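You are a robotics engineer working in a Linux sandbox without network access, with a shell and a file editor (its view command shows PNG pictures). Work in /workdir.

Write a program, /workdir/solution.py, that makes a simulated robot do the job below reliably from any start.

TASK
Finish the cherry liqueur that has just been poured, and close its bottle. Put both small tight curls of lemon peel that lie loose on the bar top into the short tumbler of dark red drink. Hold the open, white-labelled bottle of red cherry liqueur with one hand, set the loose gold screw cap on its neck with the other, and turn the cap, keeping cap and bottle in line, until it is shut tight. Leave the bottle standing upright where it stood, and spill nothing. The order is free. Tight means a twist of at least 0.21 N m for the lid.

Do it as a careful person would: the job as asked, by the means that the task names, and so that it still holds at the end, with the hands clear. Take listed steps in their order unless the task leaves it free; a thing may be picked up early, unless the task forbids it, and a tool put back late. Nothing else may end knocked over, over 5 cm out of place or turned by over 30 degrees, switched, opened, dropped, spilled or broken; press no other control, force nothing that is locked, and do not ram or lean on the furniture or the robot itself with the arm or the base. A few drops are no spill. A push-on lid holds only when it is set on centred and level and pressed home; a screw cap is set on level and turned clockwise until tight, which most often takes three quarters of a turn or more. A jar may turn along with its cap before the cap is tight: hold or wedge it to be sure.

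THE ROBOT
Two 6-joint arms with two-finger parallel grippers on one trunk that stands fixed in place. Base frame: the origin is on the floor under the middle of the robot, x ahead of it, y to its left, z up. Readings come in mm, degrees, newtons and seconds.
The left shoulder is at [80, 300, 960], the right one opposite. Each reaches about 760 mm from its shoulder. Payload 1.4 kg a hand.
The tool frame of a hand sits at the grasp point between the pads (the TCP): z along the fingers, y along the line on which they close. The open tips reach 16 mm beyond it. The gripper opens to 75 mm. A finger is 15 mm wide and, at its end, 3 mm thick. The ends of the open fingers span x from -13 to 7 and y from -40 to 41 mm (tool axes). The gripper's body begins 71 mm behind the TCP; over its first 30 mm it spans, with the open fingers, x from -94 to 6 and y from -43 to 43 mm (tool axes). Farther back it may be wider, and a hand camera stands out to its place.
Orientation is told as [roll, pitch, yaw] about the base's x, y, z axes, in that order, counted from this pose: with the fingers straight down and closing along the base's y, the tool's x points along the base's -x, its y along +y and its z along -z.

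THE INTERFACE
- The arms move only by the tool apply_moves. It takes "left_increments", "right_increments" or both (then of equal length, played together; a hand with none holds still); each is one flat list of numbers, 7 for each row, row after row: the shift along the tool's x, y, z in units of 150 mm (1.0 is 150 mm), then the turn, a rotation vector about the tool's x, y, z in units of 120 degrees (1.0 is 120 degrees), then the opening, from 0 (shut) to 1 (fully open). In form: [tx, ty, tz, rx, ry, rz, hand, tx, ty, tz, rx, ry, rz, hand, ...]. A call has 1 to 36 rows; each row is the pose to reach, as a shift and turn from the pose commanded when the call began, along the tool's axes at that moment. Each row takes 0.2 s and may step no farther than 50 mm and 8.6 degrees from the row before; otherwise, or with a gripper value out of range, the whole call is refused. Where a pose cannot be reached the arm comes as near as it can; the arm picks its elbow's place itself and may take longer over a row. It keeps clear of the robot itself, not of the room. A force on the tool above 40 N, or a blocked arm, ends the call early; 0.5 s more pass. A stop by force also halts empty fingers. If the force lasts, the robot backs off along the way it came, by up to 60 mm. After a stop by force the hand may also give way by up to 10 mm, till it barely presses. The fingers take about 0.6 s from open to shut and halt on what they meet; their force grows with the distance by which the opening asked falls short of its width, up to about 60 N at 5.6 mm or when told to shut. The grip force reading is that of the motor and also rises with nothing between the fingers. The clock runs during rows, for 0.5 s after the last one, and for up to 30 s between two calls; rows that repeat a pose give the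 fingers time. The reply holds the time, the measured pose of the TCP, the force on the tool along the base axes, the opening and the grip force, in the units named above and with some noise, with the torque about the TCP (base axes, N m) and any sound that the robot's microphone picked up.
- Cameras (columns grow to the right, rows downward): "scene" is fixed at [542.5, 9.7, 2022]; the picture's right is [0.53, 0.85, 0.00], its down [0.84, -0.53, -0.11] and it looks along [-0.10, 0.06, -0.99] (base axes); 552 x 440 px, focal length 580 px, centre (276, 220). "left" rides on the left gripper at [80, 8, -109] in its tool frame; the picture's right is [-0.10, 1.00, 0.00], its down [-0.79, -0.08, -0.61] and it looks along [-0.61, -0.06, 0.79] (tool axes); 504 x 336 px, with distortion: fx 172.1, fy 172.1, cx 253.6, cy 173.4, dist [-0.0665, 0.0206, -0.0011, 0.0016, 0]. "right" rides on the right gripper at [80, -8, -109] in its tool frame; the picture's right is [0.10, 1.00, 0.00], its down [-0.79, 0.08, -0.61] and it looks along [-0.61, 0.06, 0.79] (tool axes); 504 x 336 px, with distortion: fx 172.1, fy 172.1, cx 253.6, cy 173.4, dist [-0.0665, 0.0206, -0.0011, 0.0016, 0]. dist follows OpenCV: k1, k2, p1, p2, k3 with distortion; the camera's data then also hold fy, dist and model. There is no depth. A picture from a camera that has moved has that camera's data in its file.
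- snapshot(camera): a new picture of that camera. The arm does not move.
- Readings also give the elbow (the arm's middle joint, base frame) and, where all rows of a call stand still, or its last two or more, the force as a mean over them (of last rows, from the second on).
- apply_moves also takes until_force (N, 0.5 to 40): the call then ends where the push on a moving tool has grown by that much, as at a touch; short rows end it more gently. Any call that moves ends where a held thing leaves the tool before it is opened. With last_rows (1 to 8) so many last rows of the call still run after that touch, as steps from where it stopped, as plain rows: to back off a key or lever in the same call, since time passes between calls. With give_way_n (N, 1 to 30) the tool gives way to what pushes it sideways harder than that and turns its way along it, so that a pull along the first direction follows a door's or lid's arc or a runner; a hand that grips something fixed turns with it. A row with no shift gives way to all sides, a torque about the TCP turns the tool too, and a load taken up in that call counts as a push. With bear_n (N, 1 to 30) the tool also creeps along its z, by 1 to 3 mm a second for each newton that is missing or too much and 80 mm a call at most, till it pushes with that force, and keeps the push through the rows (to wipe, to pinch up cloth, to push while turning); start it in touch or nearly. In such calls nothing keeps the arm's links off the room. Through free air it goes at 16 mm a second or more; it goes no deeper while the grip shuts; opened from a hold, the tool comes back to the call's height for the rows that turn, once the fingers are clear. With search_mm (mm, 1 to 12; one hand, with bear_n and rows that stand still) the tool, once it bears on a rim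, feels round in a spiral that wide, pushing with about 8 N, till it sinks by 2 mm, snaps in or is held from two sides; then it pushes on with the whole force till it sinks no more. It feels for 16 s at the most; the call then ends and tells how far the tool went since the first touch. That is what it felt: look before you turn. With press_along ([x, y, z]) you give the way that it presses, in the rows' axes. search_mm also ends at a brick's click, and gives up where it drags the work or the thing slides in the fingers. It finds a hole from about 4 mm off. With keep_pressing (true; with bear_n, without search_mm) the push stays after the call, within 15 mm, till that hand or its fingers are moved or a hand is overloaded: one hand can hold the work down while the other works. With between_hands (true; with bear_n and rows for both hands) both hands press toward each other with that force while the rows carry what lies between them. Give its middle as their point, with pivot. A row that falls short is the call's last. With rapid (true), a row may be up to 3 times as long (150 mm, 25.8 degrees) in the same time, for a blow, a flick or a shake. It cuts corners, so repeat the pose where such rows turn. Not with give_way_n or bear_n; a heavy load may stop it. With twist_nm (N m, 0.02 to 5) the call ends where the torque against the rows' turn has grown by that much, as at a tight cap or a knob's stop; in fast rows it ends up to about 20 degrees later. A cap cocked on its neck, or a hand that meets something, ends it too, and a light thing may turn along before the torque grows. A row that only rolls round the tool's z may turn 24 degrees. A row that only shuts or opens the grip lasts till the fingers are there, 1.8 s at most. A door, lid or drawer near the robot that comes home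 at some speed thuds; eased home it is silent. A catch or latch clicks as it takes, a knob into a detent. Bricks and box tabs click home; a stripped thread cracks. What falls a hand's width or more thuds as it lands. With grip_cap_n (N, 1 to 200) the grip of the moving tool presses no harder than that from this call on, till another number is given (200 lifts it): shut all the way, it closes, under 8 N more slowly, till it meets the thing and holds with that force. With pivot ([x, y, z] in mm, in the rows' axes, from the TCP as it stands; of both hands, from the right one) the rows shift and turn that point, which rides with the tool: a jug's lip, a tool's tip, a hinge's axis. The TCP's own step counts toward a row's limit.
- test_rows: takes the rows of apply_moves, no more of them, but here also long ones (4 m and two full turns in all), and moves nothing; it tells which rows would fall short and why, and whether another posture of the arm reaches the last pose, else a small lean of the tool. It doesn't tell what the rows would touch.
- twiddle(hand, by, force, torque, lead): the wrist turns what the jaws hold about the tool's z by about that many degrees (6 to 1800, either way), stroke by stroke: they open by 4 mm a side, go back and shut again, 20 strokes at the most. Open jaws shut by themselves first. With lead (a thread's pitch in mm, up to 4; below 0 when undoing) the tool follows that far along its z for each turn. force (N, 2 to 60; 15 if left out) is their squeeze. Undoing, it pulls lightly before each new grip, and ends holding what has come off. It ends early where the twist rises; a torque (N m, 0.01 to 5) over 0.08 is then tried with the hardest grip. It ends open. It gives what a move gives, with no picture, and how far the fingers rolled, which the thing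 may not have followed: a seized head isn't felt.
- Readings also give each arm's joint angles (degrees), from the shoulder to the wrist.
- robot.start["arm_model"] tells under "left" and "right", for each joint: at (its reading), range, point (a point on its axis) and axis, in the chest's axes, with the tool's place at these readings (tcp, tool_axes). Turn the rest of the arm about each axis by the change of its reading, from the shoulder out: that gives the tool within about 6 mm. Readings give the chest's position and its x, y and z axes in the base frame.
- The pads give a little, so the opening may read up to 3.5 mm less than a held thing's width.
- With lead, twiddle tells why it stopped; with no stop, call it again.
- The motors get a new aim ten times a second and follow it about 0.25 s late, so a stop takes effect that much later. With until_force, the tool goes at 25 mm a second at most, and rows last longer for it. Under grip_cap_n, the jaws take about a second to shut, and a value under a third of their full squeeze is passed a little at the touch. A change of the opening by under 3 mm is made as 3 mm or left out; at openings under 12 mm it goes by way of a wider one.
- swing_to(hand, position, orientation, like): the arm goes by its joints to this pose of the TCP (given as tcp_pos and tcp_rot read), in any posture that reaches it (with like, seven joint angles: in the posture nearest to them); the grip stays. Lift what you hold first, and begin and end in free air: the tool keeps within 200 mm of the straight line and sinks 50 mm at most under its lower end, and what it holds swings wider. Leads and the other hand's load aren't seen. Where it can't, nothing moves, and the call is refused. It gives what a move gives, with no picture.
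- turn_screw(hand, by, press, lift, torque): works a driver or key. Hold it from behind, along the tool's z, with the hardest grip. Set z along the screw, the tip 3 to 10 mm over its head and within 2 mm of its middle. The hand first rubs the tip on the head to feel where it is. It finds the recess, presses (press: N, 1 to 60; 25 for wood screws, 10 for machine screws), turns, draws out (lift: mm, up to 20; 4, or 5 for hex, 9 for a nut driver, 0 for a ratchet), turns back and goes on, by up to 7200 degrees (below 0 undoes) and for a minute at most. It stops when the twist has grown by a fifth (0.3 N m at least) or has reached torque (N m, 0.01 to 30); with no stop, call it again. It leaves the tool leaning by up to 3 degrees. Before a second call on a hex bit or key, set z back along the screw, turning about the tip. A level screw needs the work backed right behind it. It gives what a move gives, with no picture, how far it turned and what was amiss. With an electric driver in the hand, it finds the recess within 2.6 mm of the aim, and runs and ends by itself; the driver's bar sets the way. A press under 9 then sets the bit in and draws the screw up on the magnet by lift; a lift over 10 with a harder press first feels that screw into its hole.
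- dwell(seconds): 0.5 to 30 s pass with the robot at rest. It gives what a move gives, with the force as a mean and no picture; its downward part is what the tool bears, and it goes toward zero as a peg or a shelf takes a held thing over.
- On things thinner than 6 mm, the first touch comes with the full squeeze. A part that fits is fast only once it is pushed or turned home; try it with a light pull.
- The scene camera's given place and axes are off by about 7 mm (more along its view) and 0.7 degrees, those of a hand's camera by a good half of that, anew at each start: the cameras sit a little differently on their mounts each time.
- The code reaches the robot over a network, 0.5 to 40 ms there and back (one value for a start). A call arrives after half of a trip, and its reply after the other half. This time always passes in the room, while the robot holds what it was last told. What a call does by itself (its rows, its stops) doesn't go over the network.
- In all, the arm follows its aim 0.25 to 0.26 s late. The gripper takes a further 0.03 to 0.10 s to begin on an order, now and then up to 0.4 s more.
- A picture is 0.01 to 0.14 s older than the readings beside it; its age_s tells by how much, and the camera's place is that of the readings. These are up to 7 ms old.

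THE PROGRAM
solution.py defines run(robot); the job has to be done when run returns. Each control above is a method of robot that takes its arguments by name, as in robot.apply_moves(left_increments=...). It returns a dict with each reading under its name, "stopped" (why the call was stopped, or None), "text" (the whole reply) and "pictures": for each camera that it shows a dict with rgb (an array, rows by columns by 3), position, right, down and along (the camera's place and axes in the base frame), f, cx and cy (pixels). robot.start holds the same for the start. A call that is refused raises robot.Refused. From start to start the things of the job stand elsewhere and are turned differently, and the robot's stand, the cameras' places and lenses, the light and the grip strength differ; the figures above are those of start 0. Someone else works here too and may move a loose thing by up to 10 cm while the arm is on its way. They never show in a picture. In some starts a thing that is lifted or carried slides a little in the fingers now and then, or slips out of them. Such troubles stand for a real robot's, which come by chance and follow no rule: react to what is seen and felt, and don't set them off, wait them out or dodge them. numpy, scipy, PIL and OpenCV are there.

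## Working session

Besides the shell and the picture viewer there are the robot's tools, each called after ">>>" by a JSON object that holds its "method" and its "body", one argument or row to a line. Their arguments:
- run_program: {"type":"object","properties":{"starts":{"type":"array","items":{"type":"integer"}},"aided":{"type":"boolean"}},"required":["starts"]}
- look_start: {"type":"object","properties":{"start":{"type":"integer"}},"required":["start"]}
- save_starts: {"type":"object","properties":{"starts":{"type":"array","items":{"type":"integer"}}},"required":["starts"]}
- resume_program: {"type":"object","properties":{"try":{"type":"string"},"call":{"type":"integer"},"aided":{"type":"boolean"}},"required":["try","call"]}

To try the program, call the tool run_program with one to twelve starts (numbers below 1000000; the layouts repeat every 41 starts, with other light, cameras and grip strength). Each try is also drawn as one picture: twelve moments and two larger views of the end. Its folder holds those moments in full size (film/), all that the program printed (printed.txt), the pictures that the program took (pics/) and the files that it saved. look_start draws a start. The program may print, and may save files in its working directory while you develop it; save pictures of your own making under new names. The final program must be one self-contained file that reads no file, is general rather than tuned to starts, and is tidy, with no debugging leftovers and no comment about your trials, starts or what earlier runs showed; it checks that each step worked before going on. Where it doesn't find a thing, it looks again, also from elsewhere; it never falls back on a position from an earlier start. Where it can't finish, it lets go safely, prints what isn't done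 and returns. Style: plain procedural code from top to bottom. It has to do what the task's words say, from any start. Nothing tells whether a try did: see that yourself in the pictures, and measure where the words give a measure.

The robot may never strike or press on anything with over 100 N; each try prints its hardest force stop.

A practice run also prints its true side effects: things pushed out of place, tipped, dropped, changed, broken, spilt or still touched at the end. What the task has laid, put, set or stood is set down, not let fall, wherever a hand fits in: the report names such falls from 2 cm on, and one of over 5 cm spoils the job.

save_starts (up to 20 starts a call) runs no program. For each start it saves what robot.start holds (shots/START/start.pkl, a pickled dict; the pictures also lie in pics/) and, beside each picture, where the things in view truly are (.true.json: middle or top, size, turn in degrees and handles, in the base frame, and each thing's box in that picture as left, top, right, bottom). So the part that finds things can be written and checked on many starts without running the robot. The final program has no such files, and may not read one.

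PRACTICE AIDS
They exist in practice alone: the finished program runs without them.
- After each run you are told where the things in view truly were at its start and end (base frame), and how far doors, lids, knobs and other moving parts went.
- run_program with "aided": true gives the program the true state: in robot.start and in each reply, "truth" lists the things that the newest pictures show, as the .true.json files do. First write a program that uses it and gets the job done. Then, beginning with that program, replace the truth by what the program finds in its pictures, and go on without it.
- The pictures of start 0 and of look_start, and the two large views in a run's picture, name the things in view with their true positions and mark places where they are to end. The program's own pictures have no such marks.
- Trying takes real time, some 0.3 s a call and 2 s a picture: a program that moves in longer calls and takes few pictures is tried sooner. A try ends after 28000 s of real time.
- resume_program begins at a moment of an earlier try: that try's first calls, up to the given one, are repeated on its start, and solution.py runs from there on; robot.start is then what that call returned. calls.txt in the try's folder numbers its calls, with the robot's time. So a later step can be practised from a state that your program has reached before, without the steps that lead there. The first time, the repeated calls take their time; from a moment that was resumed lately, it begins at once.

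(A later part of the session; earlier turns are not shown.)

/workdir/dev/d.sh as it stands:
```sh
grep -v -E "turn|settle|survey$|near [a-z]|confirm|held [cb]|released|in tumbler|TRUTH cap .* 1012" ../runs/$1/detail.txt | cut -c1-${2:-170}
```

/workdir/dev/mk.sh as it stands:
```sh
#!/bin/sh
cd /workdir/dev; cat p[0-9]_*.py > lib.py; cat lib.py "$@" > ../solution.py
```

>>> {"method": "run_program", "body": {
  "starts": [420,421,422,423,424,425,426,427,428,429,430,431]
}}

```text
start 420: the program ran to its end; ended at 656 s after 337 calls; force stops 0; side effects: none; picture: runs/069_start420/film.png
truly, at the start (base frame, mm): lemon twist middle [692.0, -269.0, 928.0], turned -20.0 degrees; tumbler middle [688.0, -22.0, 966.0], turned -49.0 degrees; lemon twist middle [602.0, 40.0, 928.0], turned 142.0 degrees; liqueur bottle middle [770.0, 158.0, 1046.0], turned 162.0 degrees; lid middle [650.0, 300.0, 931.0], turned 90.0 degrees; middle bar drawer middle [703.0, -150.0, 771.0], slid to 0.0 (shut 0.0, open 320.0); left bar drawer middle [703.0, 540.0, 771.0], slid to 0.0 (shut 0.0, open 320.0)
truly, at the end (base frame, mm): lemon twist middle [680.0, 0.0, 940.0], turned 32.0 degrees; tumbler middle [688.0, -22.0, 966.0], turned -49.0 degrees; liqueur bottle middle [766.0, 155.0, 1046.0], turned 154.0 degrees
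truly, parts that move: middle bar drawer slides from 0 (shut) to 320 (open) mm: 0 at the start, 0 to 0 on the way, 0 at the end; left bar drawer slides from 0 (shut) to 320 (open) mm: 0 at the start, 0 to 0 on the way, 0 at the end; lemon juice bottle stopper turns from 0 (shut) to 180 (open) degrees: -157.3 at the start, -157.3 to -157.3 on the way, -157.3 at the end; lemon juice bottle bail turns from 0 (shut) to 170 (open) degrees: 168.1 at the start, 168.1 to 168.1 on the way, 168.1 at the end; lemon juice bottle lever turns from 0 (shut) to 135 (open) degrees: 24.3 at the start, 24.3 to 24.3 on the way, 24.3 at the end; honey syrup bottle lever turns from 0 (shut) to 135 (open) degrees: 25 at the start, 25 to 25 on the way, 25 at the end; honey syrup bottle bail turns from 0 (shut) to 170 (open) degrees: 160.2 at the start, 160.2 to 160.2 on the way, 160.2 at the end; honey syrup bottle stopper turns from 0 (shut) to 180 (open) degrees: -63.8 at the start, -63.8 to -63.8 on the way, -63.8 at the end
Done.

start 421: the program ran to its end; ended at 809 s after 396 calls; force stops 0; side effects: none; picture: runs/069_start421/film.png
truly, at the start (base frame, mm): lemon twist middle [642.0, -239.0, 928.0], turned 3.0 degrees; tumbler middle [747.0, -104.0, 966.0], turned 75.0 degrees; lemon twist middle [583.0, 139.0, 928.0], turned -112.0 degrees; liqueur bottle middle [742.0, 233.0, 1046.0], turned 33.0 degrees; lid middle [600.0, 300.0, 931.0], turned 90.0 degrees; middle bar drawer middle [653.0, -150.0, 771.0], slid to 0.0 (shut 0.0, open 320.0); left bar drawer middle [653.0, 540.0, 771.0], slid to 0.0 (shut 0.0, open 320.0); lemon juice bottle middle [820.0, -356.0, 1014.0], turned 100.0 degrees; lemon juice bottle stopper middle [821.0, -320.0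, 1029.0], turned to -157.3 degrees (shut 0.0, open 180.0)
truly, at the end (base frame, mm): tumbler middle [747.0, -104.0, 966.0], turned 75.0 degrees; lemon twist middle [728.0, -112.0, 940.0], turned 167.0 degrees; liqueur bottle middle [738.0, 231.0, 1046.0], turned 32.0 degrees; lid middle [738.0, 231.0, 1165.0], turned 164.0 degrees
truly, parts that move: middle bar drawer slides from 0 (shut) to 320 (open) mm: 0 at the start, 0 to 0 on the way, 0 at the end; left bar drawer slides from 0 (shut) to 320 (open) mm: 0 at the start, 0 to 0 on the way, 0 at the end; lemon juice bottle stopper turns from 0 (shut) to 180 (open) degrees: -157.3 at the start, -157.3 to -157.3 on the way, -157.3 at the end; lemon juice bottle lever turns from 0 (shut) to 135 (open) degrees: 24.3 at the start, 24.3 to 24.3 on the way, 24.3 at the end; lemon juice bottle bail turns from 0 (shut) to 170 (open) degrees: 168.1 at the start, 168.1 to 168.1 on the way, 168.1 at the end; honey syrup bottle lever turns from 0 (shut) to 135 (open) degrees: 25 at the start, 25 to 25 on the way, 25 at the end; honey syrup bottle bail turns from 0 (shut) to 170 (open) degrees: 160.2 at the start, 160.2 to 160.2 on the way, 160.2 at the end; empty swing-top bottle lever turns from 0 (shut) to 135 (open) degrees: -0 at the start, -0 to -0 on the way, -0 at the end
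Trouble: the curl 1 slipped out of the fingers
Done.

start 422: the program ran to its end; ended at 548 s after 267 calls; force stops 0; side effects: none; picture: runs/069_start422/film.png
truly, at the start (base frame, mm): lemon twist middle [496.0, -204.0, 928.0], turned 67.0 degrees; tumbler middle [676.0, -103.0, 966.0], turned 159.0 degrees; lemon twist middle [606.0, 0.0, 928.0], turned 98.0 degrees; liqueur bottle middle [536.0, 177.0, 1046.0], turned -95.0 degrees; lid middle [550.0, 300.0, 931.0], turned 90.0 degrees; middle bar drawer middle [603.0, -150.0, 771.0], slid to 0.0 (shut 0.0, open 320.0); left bar drawer middle [603.0, 540.0, 771.0], slid to 0.0 (shut 0.0, open 320.0)
truly, at the end (base frame, mm): tumbler middle [676.0, -103.0, 966.0], turned 159.0 degrees; liqueur bottle middle [537.0, 176.0, 1046.0], turned -112.0 degrees; lid middle [537.0, 176.0, 1165.0], turned 149.0 degrees
truly, parts that move: middle bar drawer slides from 0 (shut) to 320 (open) mm: 0 at the start, 0 to 0 on the way, 0 at the end; left bar drawer slides from 0 (shut) to 320 (open) mm: 0 at the start, 0 to 0 on the way, 0 at the end; lemon juice bottle lever turns from 0 (shut) to 135 (open) degrees: 24.3 at the start, 24.3 to 24.3 on the way, 24.3 at the end; lemon juice bottle bail turns from 0 (shut) to 170 (open) degrees: 168.1 at the start, 168.1 to 168.1 on the way, 168.1 at the end; lemon juice bottle stopper turns from 0 (shut) to 180 (open) degrees: -157.3 at the start, -157.3 to -157.3 on the way, -157.3 at the end; honey syrup bottle lever turns from 0 (shut) to 135 (open) degrees: 25 at the start, 25 to 25 on the way, 25 at the end; honey syrup bottle bail turns from 0 (shut) to 170 (open) degrees: 160.2 at the start, 160.2 to 160.2 on the way, 160.2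 at the end; honey syrup bottle stopper turns from 0 (shut) to 180 (open) degrees: -63.8 at the start, -63.8 to -63.8 on the way, -63.8 at the end
Done.

start 423: the program ran to its end; ended at 814 s after 419 calls; force stops 0; side effects: none; picture: runs/069_start423/film.png
truly, at the start (base frame, mm): lemon twist middle [709.0, -269.0, 928.0], turned 73.0 degrees; tumbler middle [686.0, -59.0, 966.0], turned -120.0 degrees; lemon twist middle [611.0, -156.0, 928.0], turned 64.0 degrees; liqueur bottle middle [579.0, 105.0, 1046.0], turned 66.0 degrees; lid middle [650.0, 250.0, 931.0], turned 90.0 degrees; middle bar drawer middle [703.0, -200.0, 771.0], slid to 0.0 (shut 0.0, open 320.0); left bar drawer middle [703.0, 490.0, 771.0], slid to 0.0 (shut 0.0, open 320.0)
truly, at the end (base frame, mm): lemon twist middle [737.0, -278.0, 928.0], turned 178.0 degrees; tumbler middle [686.0, -59.0, 966.0], turned -120.0 degrees; liqueur bottle middle [578.0, 104.0, 1046.0], turned 62.0 degrees; lid middle [578.0, 104.0, 1165.0], turned 166.0 degrees; left bar drawer middle [703.0, 490.0, 771.0], slid to 0.0 (shut 0.0, open 320.0)
truly, parts that move: middle bar drawer slides from 0 (shut) to 320 (open) mm: 0 at the start, 0 to 0 on the way, 0 at the end; left bar drawer slides from 0 (shut) to 320 (open) mm: 0 at the start, 0 to 0 on the way, 0 at the end; lemon juice bottle stopper turns from 0 (shut) to 180 (open) degrees: -157.3 at the start, -157.3 to -157.3 on the way, -157.3 at the end; lemon juice bottle bail turns from 0 (shut) to 170 (open) degrees: 168.1 at the start, 168.1 to 168.1 on the way, 168.1 at the end; lemon juice bottle lever turns from 0 (shut) to 135 (open) degrees: 24.3 at the start, 24.3 to 24.3 on the way, 24.3 at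 the end; honey syrup bottle lever turns from 0 (shut) to 135 (open) degrees: 25 at the start, 25 to 25 on the way, 25 at the end; honey syrup bottle bail turns from 0 (shut) to 170 (open) degrees: 160.2 at the start, 160.2 to 160.2 on the way, 160.2 at the end; honey syrup bottle stopper turns from 0 (shut) to 180 (open) degrees: -63.8 at the start, -63.8 to -63.8 on the way, -63.8 at the end
Trouble: the fingers missed the curl 2
Not done: the curls are not both in the drink

start 424: the program ran to its end; ended at 531 s after 269 calls; force stops 0; side effects: none; picture: runs/069_start424/film.png
truly, at the start (base frame, mm): lemon twist middle [620.0, -158.0, 928.0], turned -77.0 degrees; tumbler middle [607.0, -17.0, 966.0], turned -180.0 degrees; lemon twist middle [585.0, 102.0, 928.0], turned -142.0 degrees; liqueur bottle middle [602.0, 200.0, 1046.0], turned -99.0 degrees; middle bar drawer middle [653.0, -150.0, 771.0], slid to 0.0 (shut 0.0, open 320.0); left bar drawer middle [653.0, 540.0, 771.0], slid to 0.0 (shut 0.0, open 320.0); lemon juice bottle middle [820.0, -356.0, 1014.0], turned 100.0 degrees; lemon juice bottle stopper middle [821.0, -320.0, 1029.0], turned to -157.3 degrees (shut 0.0, open 180.0)
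truly, at the end (base frame, mm): tumbler middle [607.0, -17.0, 966.0], turned -179.0 degrees; liqueur bottle middle [600.0, 200.0, 1046.0], turned -103.0 degrees; lid middle [600.0, 200.0, 1165.0], turned 156.0 degrees
truly, parts that move: middle bar drawer slides from 0 (shut) to 320 (open) mm: 0 at the start, 0 to 0 on the way, 0 at the end; left bar drawer slides from 0 (shut) to 320 (open) mm: 0 at the start, 0 to 0 on the way, 0 at the end; lemon juice bottle stopper turns from 0 (shut) to 180 (open) degrees: -157.3 at the start, -157.3 to -157.3 on the way, -157.3 at the end; lemon juice bottle lever turns from 0 (shut) to 135 (open) degrees: 24.3 at the start, 24.3 to 24.3 on the way, 24.3 at the end; lemon juice bottle bail turns from 0 (shut) to 170 (open) degrees: 168.1 at the start, 168.1 to 168.1 on the way, 168.1 at the end; honey syrup bottle lever turns from 0 (shut) to 135 (open) degrees: 25 at the start, 25 to 25 on the way, 25 at the end; honey syrup bottle stopper turns from 0 (shut) to 180 (open) degrees: -63.8 at the start, -63.8 to -63.8 on the way, -63.8 at the end; empty swing-top bottle lever turns from 0 (shut) to 135 (open) degrees: -0 at the start, -0 to -0 on the way, -0 at the end
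Done.

start 425: the program ran to its end; ended at 501 s after 252 calls; force stops 0; side effects: none; picture: runs/069_start425/film.png
truly, at the start (base frame, mm): lemon twist middle [443.0, -173.0, 928.0], turned 49.0 degrees; tumbler middle [610.0, -13.0, 966.0], turned 14.0 degrees; lemon twist middle [522.0, 31.0, 928.0], turned -163.0 degrees; liqueur bottle middle [608.0, 242.0, 1046.0], turned 32.0 degrees; lid middle [500.0, 250.0, 931.0], turned 90.0 degrees; middle bar drawer middle [553.0, -200.0, 771.0], slid to 0.0 (shut 0.0, open 320.0); left bar drawer middle [553.0, 490.0, 771.0], slid to 0.0 (shut 0.0, open 320.0); lemon juice bottle middle [720.0, -406.0, 1014.0], turned 100.0 degrees; lemon juice bottle stopper middle [721.0, -370.0, 1029.0], turned to -157.3 degrees (shut 0.0, open 180.0)
truly, at the end (base frame, mm): tumbler middle [610.0, -13.0, 966.0], turned 14.0 degrees; liqueur bottle middle [608.0, 243.0, 1046.0], turned 29.0 degrees; lid middle [608.0, 243.0, 1165.0], turned -178.0 degrees; left bar drawer middle [553.0, 490.0, 771.0], slid to 0.0 (shut 0.0, open 320.0)
truly, parts that move: middle bar drawer slides from 0 (shut) to 320 (open) mm: 0 at the start, 0 to 0 on the way, 0 at the end; left bar drawer slides from 0 (shut) to 320 (open) mm: 0 at the start, 0 to 0 on the way, 0 at the end; lemon juice bottle stopper turns from 0 (shut) to 180 (open) degrees: -157.3 at the start, -157.3 to -157.3 on the way, -157.3 at the end; lemon juice bottle lever turns from 0 (shut) to 135 (open) degrees: 24.3 at the start, 24.3 to 24.3 on the way, 24.3 at the end; lemon juice bottle bail turns from 0 (shut) to 170 (open) degrees: 168.1 at the start, 168.1 to 168.1 on the way, 168.1 at the end; honey syrup bottle lever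 turns from 0 (shut) to 135 (open) degrees: 25 at the start, 25 to 25 on the way, 25 at the end; honey syrup bottle stopper turns from 0 (shut) to 180 (open) degrees: -63.8 at the start, -63.8 to -63.8 on the way, -63.8 at the end; honey syrup bottle bail turns from 0 (shut) to 170 (open) degrees: 160.2 at the start, 160.2 to 160.2 on the way, 160.2 at the end
Done.

start 426: the program ran to its end; ended at 690 s after 341 calls; force stops 0; side effects: none; picture: runs/069_start426/film.png
truly, at the start (base frame, mm): lemon twist middle [558.0, -491.0, 928.0], turned -94.0 degrees; tumbler middle [419.0, -256.0, 966.0], turned 58.0 degrees; lemon twist middle [484.0, -134.0, 928.0], turned -55.0 degrees; liqueur bottle middle [662.0, -116.0, 1046.0], turned 154.0 degrees; left bar drawer middle [553.0, 290.0, 771.0], slid to 0.0 (shut 0.0, open 320.0); lid middle [500.0, 50.0, 931.0], turned 90.0 degrees; middle bar drawer middle [553.0, -400.0, 771.0], slid to 0.0 (shut 0.0, open 320.0)
truly, at the end (base frame, mm): tumbler middle [419.0, -256.0, 966.0], turned 58.0 degrees; liqueur bottle middle [659.0, -115.0, 1046.0], turned 148.0 degrees; middle bar drawer middle [553.0, -400.0, 771.0], slid to 0.0 (shut 0.0, open 320.0); left bar drawer middle [553.0, 290.0, 771.0], slid to 0.0 (shut 0.0, open 320.0)
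truly, parts that move: left bar drawer slides from 0 (shut) to 320 (open) mm: 0 at the start, 0 to 0 on the way, 0 at the end; middle bar drawer slides from 0 (shut) to 320 (open) mm: 0 at the start, 0 to 0 on the way, 0 at the end; lemon juice bottle stopper turns from 0 (shut) to 180 (open) degrees: -157.3 at the start, -157.3 to -157.3 on the way, -157.3 at the end; lemon juice bottle bail turns from 0 (shut) to 170 (open) degrees: 168.1 at the start, 168.1 to 168.1 on the way, 168.1 at the end; lemon juice bottle lever turns from 0 (shut) to 135 (open) degrees: 24.3 at the start, 24.3 to 24.3 on the way, 24.3 at the end; honey syrup bottle lever turns from 0 (shut) to 135 (open) degrees: 25 at the start, 25 to 25 on the way, 25 at the end; honey syrup bottle bail turns from 0 (shut) to 170 (open) degrees: 160.2 at the start, 160.2 to 160.2 on the way, 160.2 at the end; honey syrup bottle stopper turns from 0 (shut) to 180 (open) degrees: -63.8 at the start, -63.8 to -63.8 on the way, -63.8 at the end
Done.

start 427: the program ran to its end; ended at 506 s after 246 calls; force stops 0; side effects: none; picture: runs/069_start427/film.png
truly, at the start (base frame, mm): lemon twist middle [572.0, -144.0, 928.0], turned -43.0 degrees; tumbler middle [463.0, -212.0, 966.0], turned -114.0 degrees; lemon twist middle [480.0, -30.0, 928.0], turned 95.0 degrees; liqueur bottle middle [537.0, 60.0, 1046.0], turned -114.0 degrees; lid middle [500.0, 150.0, 931.0], turned 90.0 degrees; middle bar drawer middle [553.0, -300.0, 771.0], slid to 0.0 (shut 0.0, open 320.0); left bar drawer middle [553.0, 390.0, 771.0], slid to 0.0 (shut 0.0, open 320.0)
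truly, at the end (base frame, mm): tumbler middle [463.0, -212.0, 966.0], turned -114.0 degrees; liqueur bottle middle [536.0, 61.0, 1046.0], turned -120.0 degrees; left bar drawer middle [553.0, 390.0, 771.0], slid to 0.0 (shut 0.0, open 320.0); middle bar drawer middle [553.0, -300.0, 771.0], slid to 0.0 (shut 0.0, open 320.0); lid middle [536.0, 61.0, 1165.0], turned 139.0 degrees
truly, parts that move: middle bar drawer slides from 0 (shut) to 320 (open) mm: 0 at the start, 0 to 0 on the way, 0 at the end; left bar drawer slides from 0 (shut) to 320 (open) mm: 0 at the start, 0 to 0 on the way, 0 at the end; lemon juice bottle stopper turns from 0 (shut) to 180 (open) degrees: -157.3 at the start, -157.3 to -157.3 on the way, -157.3 at the end; honey syrup bottle lever turns from 0 (shut) to 135 (open) degrees: 25 at the start, 25 to 25 on the way, 25 at the end; lemon juice bottle bail turns from 0 (shut) to 170 (open) degrees: 168.1 at the start, 168.1 to 168.1 on the way, 168.1 at the end; lemon juice bottle lever turns from 0 (shut) to 135 (open) degrees: 24.3 at the start, 24.3 to 24.3 on the way, 24.3 at the end; honey syrup bottle bail turns from 0 (shut) to 170 (open) degrees: 160.2 at the start, 160.2 to 160.2 on the way, 160.2 at the end; honey syrup bottle stopper turns from 0 (shut) to 180 (open) degrees: -63.8 at the start, -63.8 to -63.8 on the way, -63.8 at the end
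Done.

start 428: the program ran to its end; ended at 684 s after 349 calls; force stops 0; side effects: none; picture: runs/069_start428/film.png
truly, at the start (base frame, mm): lemon twist middle [540.0, -344.0, 928.0], turned 14.0 degrees; tumbler middle [752.0, -168.0, 966.0], turned 115.0 degrees; lemon twist middle [493.0, 62.0, 928.0], turned -138.0 degrees; liqueur bottle middle [683.0, 121.0, 1046.0], turned 81.0 degrees; lid middle [600.0, 200.0, 931.0], turned 90.0 degrees; left bar drawer middle [653.0, 440.0, 771.0], slid to 0.0 (shut 0.0, open 320.0); middle bar drawer middle [653.0, -250.0, 771.0], slid to 0.0 (shut 0.0, open 320.0)
truly, at the end (base frame, mm): tumbler middle [752.0, -168.0, 966.0], turned 115.0 degrees; liqueur bottle middle [676.0, 120.0, 1046.0], turned 88.0 degrees; left bar drawer middle [653.0, 440.0, 771.0], slid to 0.0 (shut 0.0, open 320.0); lid middle [676.0, 120.0, 1165.0], turned 170.0 degrees; middle bar drawer middle [653.0, -250.0, 771.0], slid to 0.0 (shut 0.0, open 320.0)
truly, parts that move: left bar drawer slides from 0 (shut) to 320 (open) mm: 0 at the start, 0 to 0 on the way, 0 at the end; middle bar drawer slides from 0 (shut) to 320 (open) mm: 0 at the start, 0 to 0 on the way, 0 at the end; lemon juice bottle stopper turns from 0 (shut) to 180 (open) degrees: -157.3 at the start, -157.3 to -157.3 on the way, -157.3 at the end; lemon juice bottle bail turns from 0 (shut) to 170 (open) degrees: 168.1 at the start, 168.1 to 168.1 on the way, 168.1 at the end; lemon juice bottle lever turns from 0 (shut) to 135 (open) degrees: 24.3 at the start, 24.3 to 24.3 on the way, 24.3 at the end; honey syrup bottle lever turns from 0 (shut) to 135 (open) degrees: 25 at the start, 25 to 25 on the way, 25 at the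 end; honey syrup bottle stopper turns from 0 (shut) to 180 (open) degrees: -63.8 at the start, -63.8 to -63.8 on the way, -63.8 at the end; honey syrup bottle bail turns from 0 (shut) to 170 (open) degrees: 160.2 at the start, 160.2 to 160.2 on the way, 160.2 at the end
Done.

start 429: the program ran to its end; ended at 943 s after 467 calls; force stops 0; side effects: none; picture: runs/069_start429/film.png
truly, at the start (base frame, mm): lemon twist middle [789.0, -206.0, 928.0], turned 117.0 degrees; tumbler middle [722.0, -109.0, 966.0], turned -163.0 degrees; lemon twist middle [623.0, -186.0, 928.0], turned 25.0 degrees; liqueur bottle middle [615.0, 36.0, 1046.0], turned 105.0 degrees; lid middle [650.0, 200.0, 931.0], turned 90.0 degrees; middle bar drawer middle [703.0, -250.0, 771.0], slid to 0.0 (shut 0.0, open 320.0); left bar drawer middle [703.0, 440.0, 771.0], slid to 0.0 (shut 0.0, open 320.0)
truly, at the end (base frame, mm): lemon twist middle [775.0, -205.0, 928.0], turned 114.0 degrees; tumbler middle [722.0, -109.0, 966.0], turned -163.0 degrees; liqueur bottle middle [614.0, 39.0, 1046.0], turned 99.0 degrees; lid middle [614.0, 39.0, 1165.0], turned 162.0 degrees; left bar drawer middle [703.0, 440.0, 771.0], slid to 0.0 (shut 0.0, open 320.0); middle bar drawer middle [703.0, -250.0, 771.0], slid to 0.0 (shut 0.0, open 320.0)
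truly, parts that move: middle bar drawer slides from 0 (shut) to 320 (open) mm: 0 at the start, 0 to 0 on the way, 0 at the end; left bar drawer slides from 0 (shut) to 320 (open) mm: 0 at the start, 0 to 0 on the way, 0 at the end; empty swing-top bottle lever turns from 0 (shut) to 135 (open) degrees: -0 at the start, -0 to -0 on the way, -0 at the end; empty swing-top bottle stopper turns from 0 (shut) to 180 (open) degrees: 0 at the start, 0 to 0 on the way, 0 at the end; empty swing-top bottle bail turns from 0 (shut) to 170 (open) degrees: -0 at the start, -0 to -0 on the way, -0 at the end; lemon juice bottle stopper turns from 0 (shut) to 180 (open) degrees: -157.3 at the start, -157.3 to -157.3 on the way, -157.3 at the end; lemon juice bottle bail turns from 0 (shut) to 170 (open) degrees: 168.1 at the start, 168.1 to 168.1 on the way, 168.1 at the end; lemon juice bottle lever turns from 0 (shut) to 135 (open) degrees: 24.3 at the start, 24.3 to 24.3 on the way, 24.3 at the end
Trouble: the right hand was stopped: out of reach
Trouble: the right hand was stopped: out of reach
Trouble: the right hand was stopped: out of reach
Trouble: the right hand was stopped: out of reach
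Trouble: the right hand was stopped: out of reach
Trouble: the right hand was stopped: out of reach
Not done: the curls are not both in the drink

start 430: the program ran to its end; ended at 501 s after 259 calls; force stops 0; side effects: none; picture: runs/069_start430/film.png
truly, at the start (base frame, mm): lemon twist middle [628.0, -262.0, 928.0], turned 13.0 degrees; tumbler middle [669.0, -119.0, 966.0], turned -114.0 degrees; lemon twist middle [571.0, 18.0, 928.0], turned 100.0 degrees; liqueur bottle middle [625.0, 107.0, 1046.0], turned 151.0 degrees; lid middle [650.0, 200.0, 931.0], turned 90.0 degrees; middle bar drawer middle [703.0, -250.0, 771.0], slid to 0.0 (shut 0.0, open 320.0); left bar drawer middle [703.0, 440.0, 771.0], slid to 0.0 (shut 0.0, open 320.0)
truly, at the end (base frame, mm): tumbler middle [669.0, -119.0, 966.0], turned -114.0 degrees; liqueur bottle middle [624.0, 107.0, 1046.0], turned 151.0 degrees; lid middle [624.0, 107.0, 1165.0], turned 170.0 degrees; left bar drawer middle [703.0, 440.0, 771.0], slid to 0.0 (shut 0.0, open 320.0); middle bar drawer middle [703.0, -250.0, 771.0], slid to 0.0 (shut 0.0, open 320.0)
truly, parts that move: middle bar drawer slides from 0 (shut) to 320 (open) mm: 0 at the start, 0 to 0 on the way, 0 at the end; left bar drawer slides from 0 (shut) to 320 (open) mm: 0 at the start, 0 to 0 on the way, 0 at the end; lemon juice bottle lever turns from 0 (shut) to 135 (open) degrees: 24.3 at the start, 24.3 to 24.3 on the way, 24.3 at the end; lemon juice bottle stopper turns from 0 (shut) to 180 (open) degrees: -157.3 at the start, -157.3 to -157.3 on the way, -157.3 at the end; lemon juice bottle bail turns from 0 (shut) to 170 (open) degrees: 168.1 at the start, 168.1 to 168.1 on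 the way, 168.1 at the end; honey syrup bottle stopper turns from 0 (shut) to 180 (open) degrees: -63.8 at the start, -63.8 to -63.8 on the way, -63.8 at the end; honey syrup bottle lever turns from 0 (shut) to 135 (open) degrees: 25 at the start, 25 to 25 on the way, 25 at the end; honey syrup bottle bail turns from 0 (shut) to 170 (open) degrees: 160.2 at the start, 160.2 to 160.2 on the way, 160.2 at the end
Done.

start 431: the program ran to its end; ended at 520 s after 256 calls; force stops 0; side effects: none; picture: runs/069_start431/film.png
truly, at the start (base frame, mm): lemon twist middle [487.0, -75.0, 928.0], turned -158.0 degrees; tumbler middle [638.0, -63.0, 966.0], turned -145.0 degrees; lemon twist middle [393.0, -196.0, 928.0], turned -91.0 degrees; liqueur bottle middle [539.0, 48.0, 1046.0], turned -12.0 degrees; lid middle [450.0, 200.0, 931.0], turned 90.0 degrees; left bar drawer middle [503.0, 440.0, 771.0], slid to 0.0 (shut 0.0, open 320.0); lemon reamer middle [705.0, 275.0, 951.0], turned -90.0 degrees; middle bar drawer middle [503.0, -250.0, 771.0], slid to 0.0 (shut 0.0, open 320.0); lemon juice bottle middle [670.0, -456.0, 1014.0], turned 100.0 degrees; lemon juice bottle bail middle [671.0, -433.0, 1047.0], turned to 168.1 degrees (shut 0.0, open 170.0); lemon juice bottle stopper middle [671.0, -420.0, 1029.0], turned to -157.3 degrees (shut 0.0, open 180.0); empty swing-top bottle lever middle [732.0, 445.0, 1068.0], turned to -0.0 degrees (shut 0.0, open 135.0)
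truly, at the end (base frame, mm): lemon twist middle [645.0, -49.0, 940.0], turned -144.0 degrees; tumbler middle [638.0, -63.0, 966.0], turned -145.0 degrees; lemon twist middle [621.0, -77.0, 946.0], turned 54.0 degrees; liqueur bottle middle [539.0, 49.0, 1046.0], turned -12.0 degrees; left bar drawer middle [503.0, 440.0, 771.0], slid to 0.0 (shut 0.0, open 320.0); middle bar drawer middle [503.0, -250.0, 771.0], slid to 0.0 (shut 0.0, open 320.0)
truly, parts that move: left bar drawer slides from 0 (shut) to 320 (open) mm: 0 at the start, 0 to 0 on the way, 0 at the end; middle bar drawer slides from 0 (shut) to 320 (open) mm: 0 at the start, 0 to 0 on the way, 0 at the end; lemon juice bottle bail turns from 0 (shut) to 170 (open) degrees: 168.1 at the start, 168.1 to 168.1 on the way, 168.1 at the end; lemon juice bottle stopper turns from 0 (shut) to 180 (open) degrees: -157.3 at the start, -157.3 to -157.3 on the way, -157.3 at the end; empty swing-top bottle lever turns from 0 (shut) to 135 (open) degrees: -0 at the start, -0 to -0 on the way, -0 at the end; lemon juice bottle lever turns from 0 (shut) to 135 (open) degrees: 24.3 at the start, 24.3 to 24.3 on the way, 24.3 at the end; honey syrup bottle lever turns from 0 (shut) to 135 (open) degrees: 25 at the start, 25 to 25 on the way, 25 at the end; honey syrup bottle bail turns from 0 (shut) to 170 (open) degrees: 160.2 at the start, 160.2 to 160.2 on the way, 160.2 at the end
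Done.
```

View /workdir/runs/069_start423/film.png

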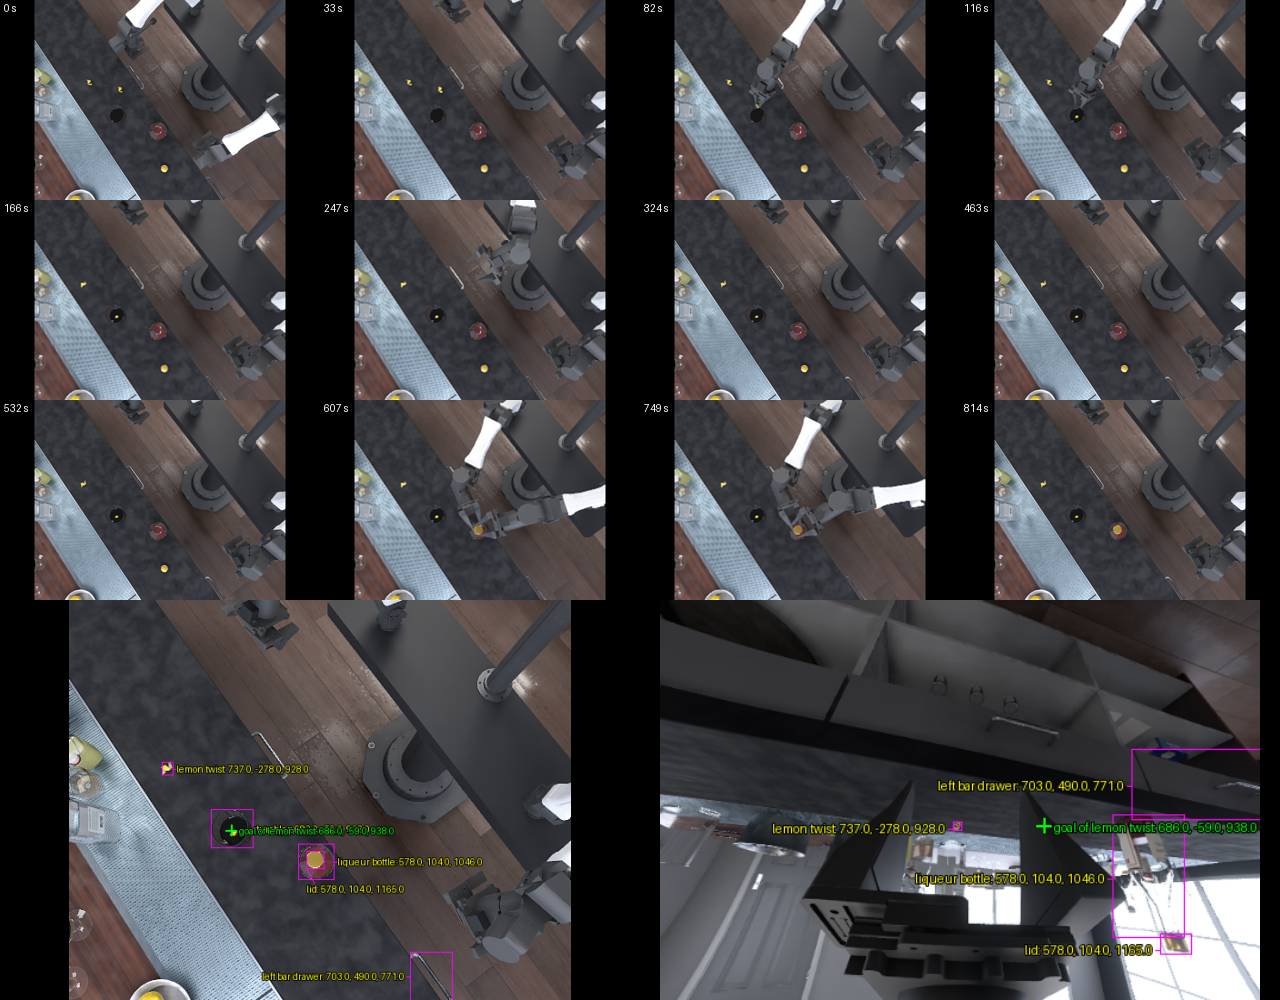

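```bash
cd /workdir/runs; ls 069_start423; head -c 1500 069_start423/calls.txt; echo; grep -n -i "reach" 069_start429/calls.txt | cut -c1-400 | head -20; for d in 0*_start*; do n=${d##*start}; l=$((n % 41)); if [ $l = 13 ] || [ $l = 19 ]; then echo $d $l $(tail -n 3 $d/printed.txt | tr '\n' '|' | cut -c1-200); fi; done
```

```text
calls.txt
film
film.png
pics
printed.txt
solution.py
1 0.0 s snapshot
2 1.2 s apply_moves
3 2.5 s apply_moves
4 3.4 s apply_moves
5 4.7 s apply_moves
6 7.4 s apply_moves
7 8.1 s apply_moves
8 10.9 s apply_moves
9 11.6 s apply_moves
10 14.5 s apply_moves
11 14.5 s snapshot
12 17.9 s apply_moves
13 17.9 s snapshot
14 20.9 s apply_moves
15 20.9 s snapshot
16 24.1 s apply_moves
17 24.1 s snapshot
18 26.9 s apply_moves
19 26.9 s snapshot
20 29.9 s apply_moves
21 29.9 s snapshot
22 33.2 s apply_moves
23 36.2 s apply_moves
24 36.2 s snapshot
25 39.6 s apply_moves
26 39.6 s snapshot
27 42.5 s apply_moves
28 42.5 s snapshot
29 45.7 s apply_moves
30 45.7 s snapshot
31 48.5 s apply_moves
32 48.5 s snapshot
33 51.5 s apply_moves
34 51.5 s snapshot
35 54.9 s apply_moves
36 54.9 s snapshot
37 60.0 s apply_moves
38 61.0 s apply_moves
39 64.7 s apply_moves
40 64.7 s snapshot
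41 66.9 s apply_moves
42 68.8 s apply_moves
43 72.3 s apply_moves
44 75.4 s apply_moves
45 77.1 s apply_moves
46 81.5 s apply_moves
47 81.5 s snapshot
48 81.6 s snapshot
49 81.6 s snapshot
50 84.6 s apply_moves
51 84.6 s snapshot
52 88.0 s apply_moves
53 88.0 s snapshot
54 91.2 s apply_moves
55 91.2 s snapshot
56 94.9 s apply_moves
57 97.0 s apply_moves
58 98.9 s apply_moves
59 102.4 s apply_moves
60 105.9 s apply_moves
61 109.4 s apply_moves
62 110.3 s apply_moves
63 113.8 s apply_moves
64 115.5 s apply_moves
65 117.9 s apply_moves
66 118.9 s apply_moves
67 122.8 s apply_moves
68 122.8 s snapshot
69 125.0 s apply_moves
70 126.9 s apply_moves
71 130.4 s apply_moves
72 133.
014_start19 19 13|
030_start13 13 Trouble: the cap is no longer where it was|Trouble: the cap is no longer where it was|Not done: the cap is not on tight|
031_start54 13 Trouble: the fingers missed the curl 1|Done.|
038_start19 19 down [ 768. -189. 928. 112. 177.] [ 0.3 -0.1 2.8] [-0.6, 0.7, 0.1]| raked [ 754. -192. 928. 109. 113.] [-21.7 -5.5 5.6] [12.2, 0.4, 0.1]| up [ 759. -189. 928. 108. 155.] 712.740205103788
038_start60 19 down [ 773. -191. 928. 110. 178.] [ 1.9 -0.9 3. ] [-3.8, 0.8, 0.5]| raked [ 759. -194. 928. 107. 85.] [-23.1 -6.4 6.5] [12.4, 0.8, -1.0]| up [ 769. -190. 928. 107. 165.] 722.57456558356
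039_start101 19 rolled 15 [ 3. 55. 58. 3. 86. 88.]|true [ 802. -182. 928. 92. 164.] d 756 err [-6. 1.5]|Trouble: no way was found for the hand|
039_start19 19 true [ 724. -173. 928. -169. 164.] d 681 err [-6.6 0. ]| rolled 26 [ 3. 44. 72. 5. 74. 67.]|true [ 679. -198. 928. -164. 172.] d 632 err [-6.5 1.9]|
039_start60 19 true [ 726. -195. 928. 107. 7.] d 679 err [-3.2 2.1]| rolled 26 [ 4. 41. 77. 1. 86. 73.]|true [ 688. -204. 928. 115. 176.] d 640 err [-3.6 3.5]|
040_start101 19 true [ 741. -194. 928. 107. 39.] d 694 err [-4.6 1.8]| rolled 24 [ 4. 46. 70. 3. 86. 73.]|true [ 700. -201. 928. 114. 167.] d 653 err [-5.5 3.3]|
040_start142 19 rolled 15 [ 2. 61. 47. 12. 58. -106.]|true [ 786. -201. 928. 118. 178.] d 738 err [416.4 597. ]|Trouble: the curl is no longer where it was|
040_start183 19 rolled 15 [ 2. 61. 47. 12. 58. -106.]|true [ 785. -203. 928. 118. 173.] d 737 err [196.6 196.3]|Trouble: the curl is no longer where it was|
040_start19 19 true [ 621. -149. 928. 14. 176.] d 585 err [-4.5 -0.3]| rolled 24 [ 21. 22. 108. -11. 95. -73.]|true [ 579. -134. 928. 2. 164.] d 549 err [-3.4 0. ]|
041_start101 19 true [ 690. -156. 928. 50. 172.] d 651 err [-3.7 1.2] 50.0| rolled 15 [ 21. 41. 82. -2. 106. -82.]|true [ 665. -162. 928. 54. 166.] d 626 err [-2.4 1.8] 55.0|
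041_start142 19 true [ 680. -176. 928. 127. 39.] d 637 err [1.4 0.9] 105.0| rolled 24 [-0. 42. 76. 5. 62. 59.]|true [ 656. -184. 928. 139. 25.] d 612 err [0.1 3. ] 15.0|
041_start183 19 true [ 708. -172. 928. 115. 39.] d 665 err [-3.6 3.1] 95.0| rolled 21 [ 3. 45. 70. 9. 75. 66.]|true [ 673. -182. 928. 110. 180.] d 629 err [-2.9 -2.9] 115.0|
041_start224 19 rolled 1 [ 15. 46. 65. 16. 84. -95.]|true [ 706. -152. 928. 89. 166.] d 667 err [-1.3 -1.6] 90.0|Trouble: no way was found for the hand|
042_start101 19 true [ 700. -191. 928. 102. 39.] d 654 err [-0.2 2.3] 90.0| rolled 25 [ 5. 37. 87. -6. 86. 73.]|true [ 668. -195. 928. 100. 169.] d 622 err [-0.1 -4.9] 105.0|
042_start142 19 true [ 717. -176. 928. 107. 179.] d 673 err [-2. -2.7] 105.0| rolled 25 [ 2. 44. 74. 2. 74. 67.]|true [ 691. -181. 928. 110. 7.] d 647 err [ 2.6 -8.2] 125.0|
042_start183 19 true [ 709. -190. 928. 104. 23.] d 663 err [ 1.4 -6.1] 140.0| rolled 25 [ 4. 39. 83. -4. 86. 73.]|true [ 678. -196. 928. 108. 171.] d 632 err [-4.2 -0.3] 110.0|
042_start224 19 true [ 693. -188. 928. 110. 178.] d 648 err [-0.3 -1.5] 110.0| rolled 25 [ 5. 36. 89. -7. 86. 73.]|true [ 679. -186. 928. 106. 179.] d 635 err [ 0.3 -2.1] 110.0|
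044_start136 13 Done.|
048_start265 19 Trouble: the right hand was stopped: out of reach|Trouble: the cap is no longer where it was|Done.|
048_start300 13 Trouble: the fingers missed the curl 1|Done.|
050_start306 19 Done.|
064_start341 13 Trouble: the fingers missed the curl 2|Done.|
064_start347 19 Trouble: the right hand was stopped: out of reach|Trouble: the cap did not find the neck|Done.|
068_start382 13 Trouble: the right hand was stopped: stopped in row 15 (right hand): the held thing left the tool; the commanded pose is now the measured one|Done.|
068_start388 19 Trouble: the fingers missed the curl 1|Done.|
069_start423 13 Trouble: the fingers missed the curl 2|Not done: the curls are not both in the drink|
069_start429 19 Trouble: the right hand was stopped: out of reach|Trouble: the right hand was stopped: out of reach|Not done: the curls are not both in the drink|
```

```bash
cd /workdir/runs; sed -n 66,150p 069_start423/calls.txt | awk '{printf "%s:%s:%s ", $1,$2,substr($4,1,4)}'; cd ../dev; sh mk.sh dbg.py
```

```text
66:118.9:appl 67:122.8:appl 68:122.8:snap 69:125.0:appl 70:126.9:appl 71:130.4:appl 72:133.9:appl 73:135.1:appl 74:136.8:appl 75:138.9:appl 76:139.6:appl 77:143.3:appl 78:144.7:appl 79:147.8:appl 80:147.8:snap 81:151.2:appl 82:151.2:snap 83:154.4:appl 84:154.4:snap 85:157.6:appl 86:157.6:snap 87:160.4:appl 88:160.4:snap 89:163.0:appl 90:163.0:snap 91:166.3:appl 92:169.5:appl 93:169.5:snap 94:172.9:appl 95:172.9:snap 96:176.1:appl 97:176.1:snap 98:179.2:appl 99:179.3:snap 100:182.0:appl 101:182.1:snap 102:184.6:appl 103:184.6:snap 104:188.0:appl 105:188.0:snap 106:193.1:appl 107:198.4:appl 108:202.7:appl 109:202.7:snap 110:205.0:appl 111:205.7:appl 112:210.1:appl 113:211.2:appl 114:214.5:appl 115:214.5:snap 116:218.7:appl 117:218.7:snap 118:221.7:appl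 119:221.7:snap 120:225.0:appl 121:225.1:snap 122:228.2:appl 123:228.2:snap 124:230.8:appl 125:230.8:snap 126:234.2:appl 127:237.1:appl 128:237.1:snap 129:240.9:appl 130:240.9:snap 131:243.9:appl 132:243.9:snap 133:247.3:appl 134:247.3:snap 135:250.3:appl 136:250.3:snap 137:252.9:appl 138:252.9:snap 139:256.3:appl 140:256.3:snap 141:261.0:appl 142:266.3:appl 143:270.6:appl 144:270.6:snap 145:272.9:appl 146:273.6:appl 147:278.0:appl 148:279.1:appl 149:282.4:appl 150:282.4:snap 
```

>>> {"method": "run_program", "body": {
  "starts": [423,429],
  "aided": true
}}

```text
start 423: the program ran to its end; ended at 638 s after 320 calls; force stops 0; side effects: none; picture: runs/070_start423/film.png
truly, at the start (base frame, mm): lemon twist middle [709.0, -269.0, 928.0], turned 73.0 degrees; tumbler middle [686.0, -59.0, 966.0], turned -120.0 degrees; lemon twist middle [611.0, -156.0, 928.0], turned 64.0 degrees; liqueur bottle middle [579.0, 105.0, 1046.0], turned 66.0 degrees; lid middle [650.0, 250.0, 931.0], turned 90.0 degrees; middle bar drawer middle [703.0, -200.0, 771.0], slid to 0.0 (shut 0.0, open 320.0); left bar drawer middle [703.0, 490.0, 771.0], slid to 0.0 (shut 0.0, open 320.0)
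truly, at the end (base frame, mm): tumbler middle [686.0, -59.0, 966.0], turned -120.0 degrees; liqueur bottle middle [578.0, 104.0, 1046.0], turned 62.0 degrees; lid middle [578.0, 104.0, 1165.0], turned 167.0 degrees; left bar drawer middle [703.0, 490.0, 771.0], slid to 0.0 (shut 0.0, open 320.0)
truly, parts that move: middle bar drawer slides from 0 (shut) to 320 (open) mm: 0 at the start, 0 to 0 on the way, 0 at the end; left bar drawer slides from 0 (shut) to 320 (open) mm: 0 at the start, 0 to 0 on the way, 0 at the end; lemon juice bottle stopper turns from 0 (shut) to 180 (open) degrees: -157.3 at the start, -157.3 to -157.3 on the way, -157.3 at the end; lemon juice bottle bail turns from 0 (shut) to 170 (open) degrees: 168.1 at the start, 168.1 to 168.1 on the way, 168.1 at the end; lemon juice bottle lever turns from 0 (shut) to 135 (open) degrees: 24.3 at the start, 24.3 to 24.3 on the way, 24.3 at the end; honey syrup bottle lever turns from 0 (shut) to 135 (open) degrees: 25 at the start, 25 to 25 on the way, 25 at the end; honey syrup bottle bail turns from 0 (shut) to 170 (open) degrees: 160.2 at the start, 160.2 to 160.2 on the way, 160.2 at the end; honey syrup bottle stopper turns from 0 (shut) to 180 (open) degrees: -63.8 at the start, -63.8 to -63.8 on the way, -63.8 at the end
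Trouble: the right hand was stopped: stopped in row 14 (right hand): the held thing left the tool; the commanded pose is now the measured one
Done.

start 429: the program ran to its end; ended at 1018 s after 497 calls; force stops 0; side effects: none; picture: runs/070_start429/film.png
truly, at the start (base frame, mm): lemon twist middle [789.0, -206.0, 928.0], turned 117.0 degrees; tumbler middle [722.0, -109.0, 966.0], turned -163.0 degrees; lemon twist middle [623.0, -186.0, 928.0], turned 25.0 degrees; liqueur bottle middle [615.0, 36.0, 1046.0], turned 105.0 degrees; lid middle [650.0, 200.0, 931.0], turned 90.0 degrees; middle bar drawer middle [703.0, -250.0, 771.0], slid to 0.0 (shut 0.0, open 320.0); left bar drawer middle [703.0, 440.0, 771.0], slid to 0.0 (shut 0.0, open 320.0)
truly, at the end (base frame, mm): lemon twist middle [663.0, -192.0, 928.0], turned 100.0 degrees; tumbler middle [722.0, -109.0, 966.0], turned -163.0 degrees; liqueur bottle middle [615.0, 37.0, 1046.0], turned 104.0 degrees; lid middle [615.0, 37.0, 1165.0], turned 164.0 degrees; left bar drawer middle [703.0, 440.0, 771.0], slid to 0.0 (shut 0.0, open 320.0); middle bar drawer middle [703.0, -250.0, 771.0], slid to 0.0 (shut 0.0, open 320.0)
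truly, parts that move: middle bar drawer slides from 0 (shut) to 320 (open) mm: 0 at the start, 0 to 0 on the way, 0 at the end; left bar drawer slides from 0 (shut) to 320 (open) mm: 0 at the start, 0 to 0 on the way, 0 at the end; empty swing-top bottle lever turns from 0 (shut) to 135 (open) degrees: -0 at the start, -0 to -0 on the way, -0 at the end; empty swing-top bottle stopper turns from 0 (shut) to 180 (open) degrees: 0 at the start, 0 to 0 on the way, 0 at the end; empty swing-top bottle bail turns from 0 (shut) to 170 (open) degrees: -0 at the start, -0 to -0 on the way, -0 at the end; lemon juice bottle stopper turns from 0 (shut) to 180 (open) degrees: -157.3 at the start, -157.3 to -157.3 on the way, -157.3 at the end; lemon juice bottle bail turns from 0 (shut) to 170 (open) degrees: 168.1 at the start, 168.1 to 168.1 on the way, 168.1 at the end; lemon juice bottle lever turns from 0 (shut) to 135 (open) degrees: 24.3 at the start, 24.3 to 24.3 on the way, 24.3 at the end
Trouble: the right hand was stopped: out of reach
Trouble: the curl 1 is no longer where it was
Not done: the curls are not both in the drink
```

```bash
cd /workdir/dev; sh d.sh 070_start423 200| head -40; echo; sh d.sh 070_start429 200 | grep -v "grasp cap" | head -120
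```

```text
[1 0]    TRUTH curl [ 709. -269.  928.   73.  166.]
[1 0]    TRUTH curl [ 611. -156.  928.   64.  166.]
[1 0]    TRUTH tumbler [ 686.  -59.  966. -120.    0.]
[1 0]    TRUTH bottle [ 579.  105. 1046.   66.    0.]
[1 0]    TRUTH cap [650. 250. 931.  90.   0.]
[36 55]   found {'bottle': [2.0, -1.0], 'tumbler': [-5.0, -2.0], 'cap': [2.0, -0.0], 'curl 1': [-2.0, 0.0], 'curl 2': [-2.0, 0.0]} capped False
[40 64]   locate curl 2 right err [-2.7 -0.9] old [-1.7  0. ]
[44 76]   grasp curl 2 right w 14.8 F 6.6 tcp [ 605.8 -161.3  933.5]
[47 82]    TRUTH curl [ 647.  -75. 1053.   26.  155.]
[49 82]   evidence tumbler ['0.00', '0.00', '0.00']
[51 85]   evidence tumbler ['0.00']
[53 88]   evidence tumbler ['0.00']
[55 91]   evidence tumbler ['0.51']
[67 120]    TRUTH curl [692. -54. 940.  26. 156.]
[67 120]   locate curl 1 right err [-3.4  1.3] old [-1.9  0.5]
[73 137]   grasp curl 1 right w 20.7 F 3.1 tcp [ 700.8 -265.5  933.5]
[74 141]   STOP right stopped in row 14 (right hand): the held thing left the tool; the comm F [-0.2, -0.3, 0.1] q [ 12.4  54.5  43.6  52.3 130.5  61.5]
[74 141] Trouble: the right hand was stopped: stopped in row 14 (right hand): the held thing left the tool; the commanded pose is now the measured one
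[81 153]    TRUTH curl [ 669. -270.  928.    5.  171.]
[106 193]   found {'bottle': [2.0, -1.0], 'tumbler': [-3.0, -1.0], 'cap': [3.0, -0.0], 'curl 1': [-2.0, 1.0]} capped False
[110 202]   locate curl 1 right err [-4.  -0.6] old [-2.   0.5]
[114 213]   grasp curl 1 right w 15.2 F 6.5 tcp [ 661.4 -269.9  933.1]
[117 218]    TRUTH curl [ 641.  -69. 1055.   22.  153.]
[119 218]   evidence tumbler ['0.00', '0.00', '0.00']
[121 221]   evidence tumbler ['0.00']
[123 225]   evidence tumbler ['0.00']
[125 228]   evidence tumbler ['0.91']
[140 264]    TRUTH curl [672. -75. 940. 139.  99.]
[165 305]   found {'bottle': [-0.0, -1.0], 'tumbler': [-5.0, -0.0], 'cap': [2.0, -1.0]} capped False
[169 314]   locate cap left err [-0.9 -1.5] old [ 1.7 -0.8]
[175 330]   grasp cap left w 30.8 F 29.2 tcp [645.  251.1 933.3]
[187 359]    TRUTH cap [580. 269. 931.  96.   0.]
[189 359]   evidence bottle ['0.00', '0.00', '0.91']
[194 371]   grasp bottle right w 26.1 F 49.6 tcp [ 578.6   99.5 1109.2]
[197 375]   locate cap left err [-0.1 -2. ] old [0.5 0. ]
[203 393]   grasp cap left w 30.4 F 29.3 tcp [577.6 266.3 932.5]
[209 412] hover
[210 412]    TRUTH cap [ 579.  105. 1197.   79.    0.]
[220 447]   seek True 10 height 249.0460188239599
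[220 447]   seated 10 calls, shift [ 1.6 -0.2  0. ] height 249.0460188239599

[1 0]    TRUTH curl [ 789. -206.  928.  117.  166.]
[1 0]    TRUTH curl [ 623. -186.  928.   25.  166.]
[1 0]    TRUTH tumbler [ 722. -109.  966. -163.    0.]
[1 0]    TRUTH bottle [ 615.   36. 1046.  105.    0.]
[1 0]    TRUTH cap [650. 200. 931.  90.   0.]
[36 56]   found {'bottle': [-1.0, -1.0], 'tumbler': [-5.0, -3.0], 'cap': [2.0, -1.0], 'curl 1': [-3.0, -2.0], 'curl 2': [-2.0, -2.0]} capped False
[40 66]   locate curl 1 right err [-2.2 -1.4] old [-3.3 -1.5]
[44 77]   grasp curl 1 right w 14.7 F 6.2 tcp [ 617.  -188.   934.4]
[47 84]    TRUTH curl [ 720. -109. 1090.   21.  137.]
[49 84]   evidence tumbler ['0.00', '0.00', '0.00']
[51 87]   evidence tumbler ['0.00']
[53 91]   evidence tumbler ['0.00']
[55 94]   evidence tumbler ['0.00']
[57 98]   evidence tumbler ['0.50']
[69 129]    TRUTH curl [ 729. -106.  940.   21.  149.]
[70 137]   STOP right out of reach F [3.5, 0.1, 0.3] q [ 2.9 55.9 51.5  8.  87.  73.5]
[70 137] Trouble: the right hand was stopped: out of reach
[102 190]   found {'bottle': [-0.0, -2.0], 'tumbler': [-4.0, -3.0], 'cap': [2.0, -1.0], 'curl 1': [-2.0, -3.0]} capped False
[115 234]    TRUTH curl [ 778. -204.  928.  114.  176.]
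[123 254]    TRUTH curl [ 767. -198.  928.  114.  178.]
[132 279]    TRUTH curl [ 734. -196.  928.  113.   55.]
[139 296]    TRUTH curl [ 747. -181.  928.  106.  166.]
[147 317]    TRUTH curl [ 719. -182.  928.  109.   23.]
[155 344]    TRUTH curl [ 687. -187.  928.  108.  166.]
[164 368]    TRUTH curl [ 663. -192.  928.  100.   23.]
[195 423]   found {'bottle': [-1.0, -3.0], 'tumbler': [-6.0, -1.0], 'cap': [2.0, -1.0], 'curl 1': [-1.0, -3.0]} capped False
[199 433]   locate curl 1 right err None old [-1.3 -3. ]
[199 433] Trouble: the curl 1 is no longer where it was
[230 487]   found {'bottle': [-1.0, -2.0], 'tumbler': [-5.0, -2.0], 'cap': [2.0, -1.0], 'curl 1': [-1.0, -3.0]} capped False
[234 497]   locate curl 1 right err None old [-0.8 -3.1]
[234 497] Trouble: the curl 1 is no longer where it was
[265 551]   found {'bottle': [-1.0, -1.0], 'tumbler': [-4.0, -2.0], 'cap': [2.0, -1.0], 'curl 1': [-2.0, -2.0]} capped False
[269 561]   locate curl 1 right err None old [-1.8 -2.2]
[269 561] Trouble: the curl 1 is no longer where it was
[300 618]   found {'bottle': [-2.0, -3.0], 'tumbler': [-6.0, -2.0], 'cap': [2.0, -1.0], 'curl 1': [-1.0, -3.0]} capped False
[304 628]   locate curl 1 right err None old [-1.1 -2.7]
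[304 628] Trouble: the curl 1 is no longer where it was
[335 683]   found {'bottle': [2.0, -2.0], 'tumbler': [-5.0, -4.0], 'cap': [3.0, -1.0], 'curl 1': [-2.0, -3.0]} capped False
[339 692]   locate cap left err [ 0.1 -2.1] old [ 2.5 -0.8]
[353 724]    TRUTH cap [583. 187. 931.  87.   0.]
[355 724]   evidence bottle ['0.00', '0.00', '1.32']
[359 733]   grasp bottle right w 26.7 F 53.2 tcp [ 615.5   30.6 1109.1]
[362 738]   locate cap left err [-0.2 -1.2] old [-1.  -0.2]
[374 774] hover
[375 774]    TRUTH cap [ 615.   35. 1198.   75.    0.]
[380 794]   seek True 5 height 249.03926785928184
[380 794]   seated 5 calls, shift [-0.8 -0.   0. ] height 249.03926785928184
[380 794] seated
[381 794]    TRUTH cap [ 615.   36. 1169.   75.    0.]
[497 1018]   found {'bottle': [1.0, -4.0], 'tumbler': [-5.0, -4.0], 'curl 0': [-1.0, -3.0]} capped True
[497 1018] Not done: the curls are not both in the drink
```

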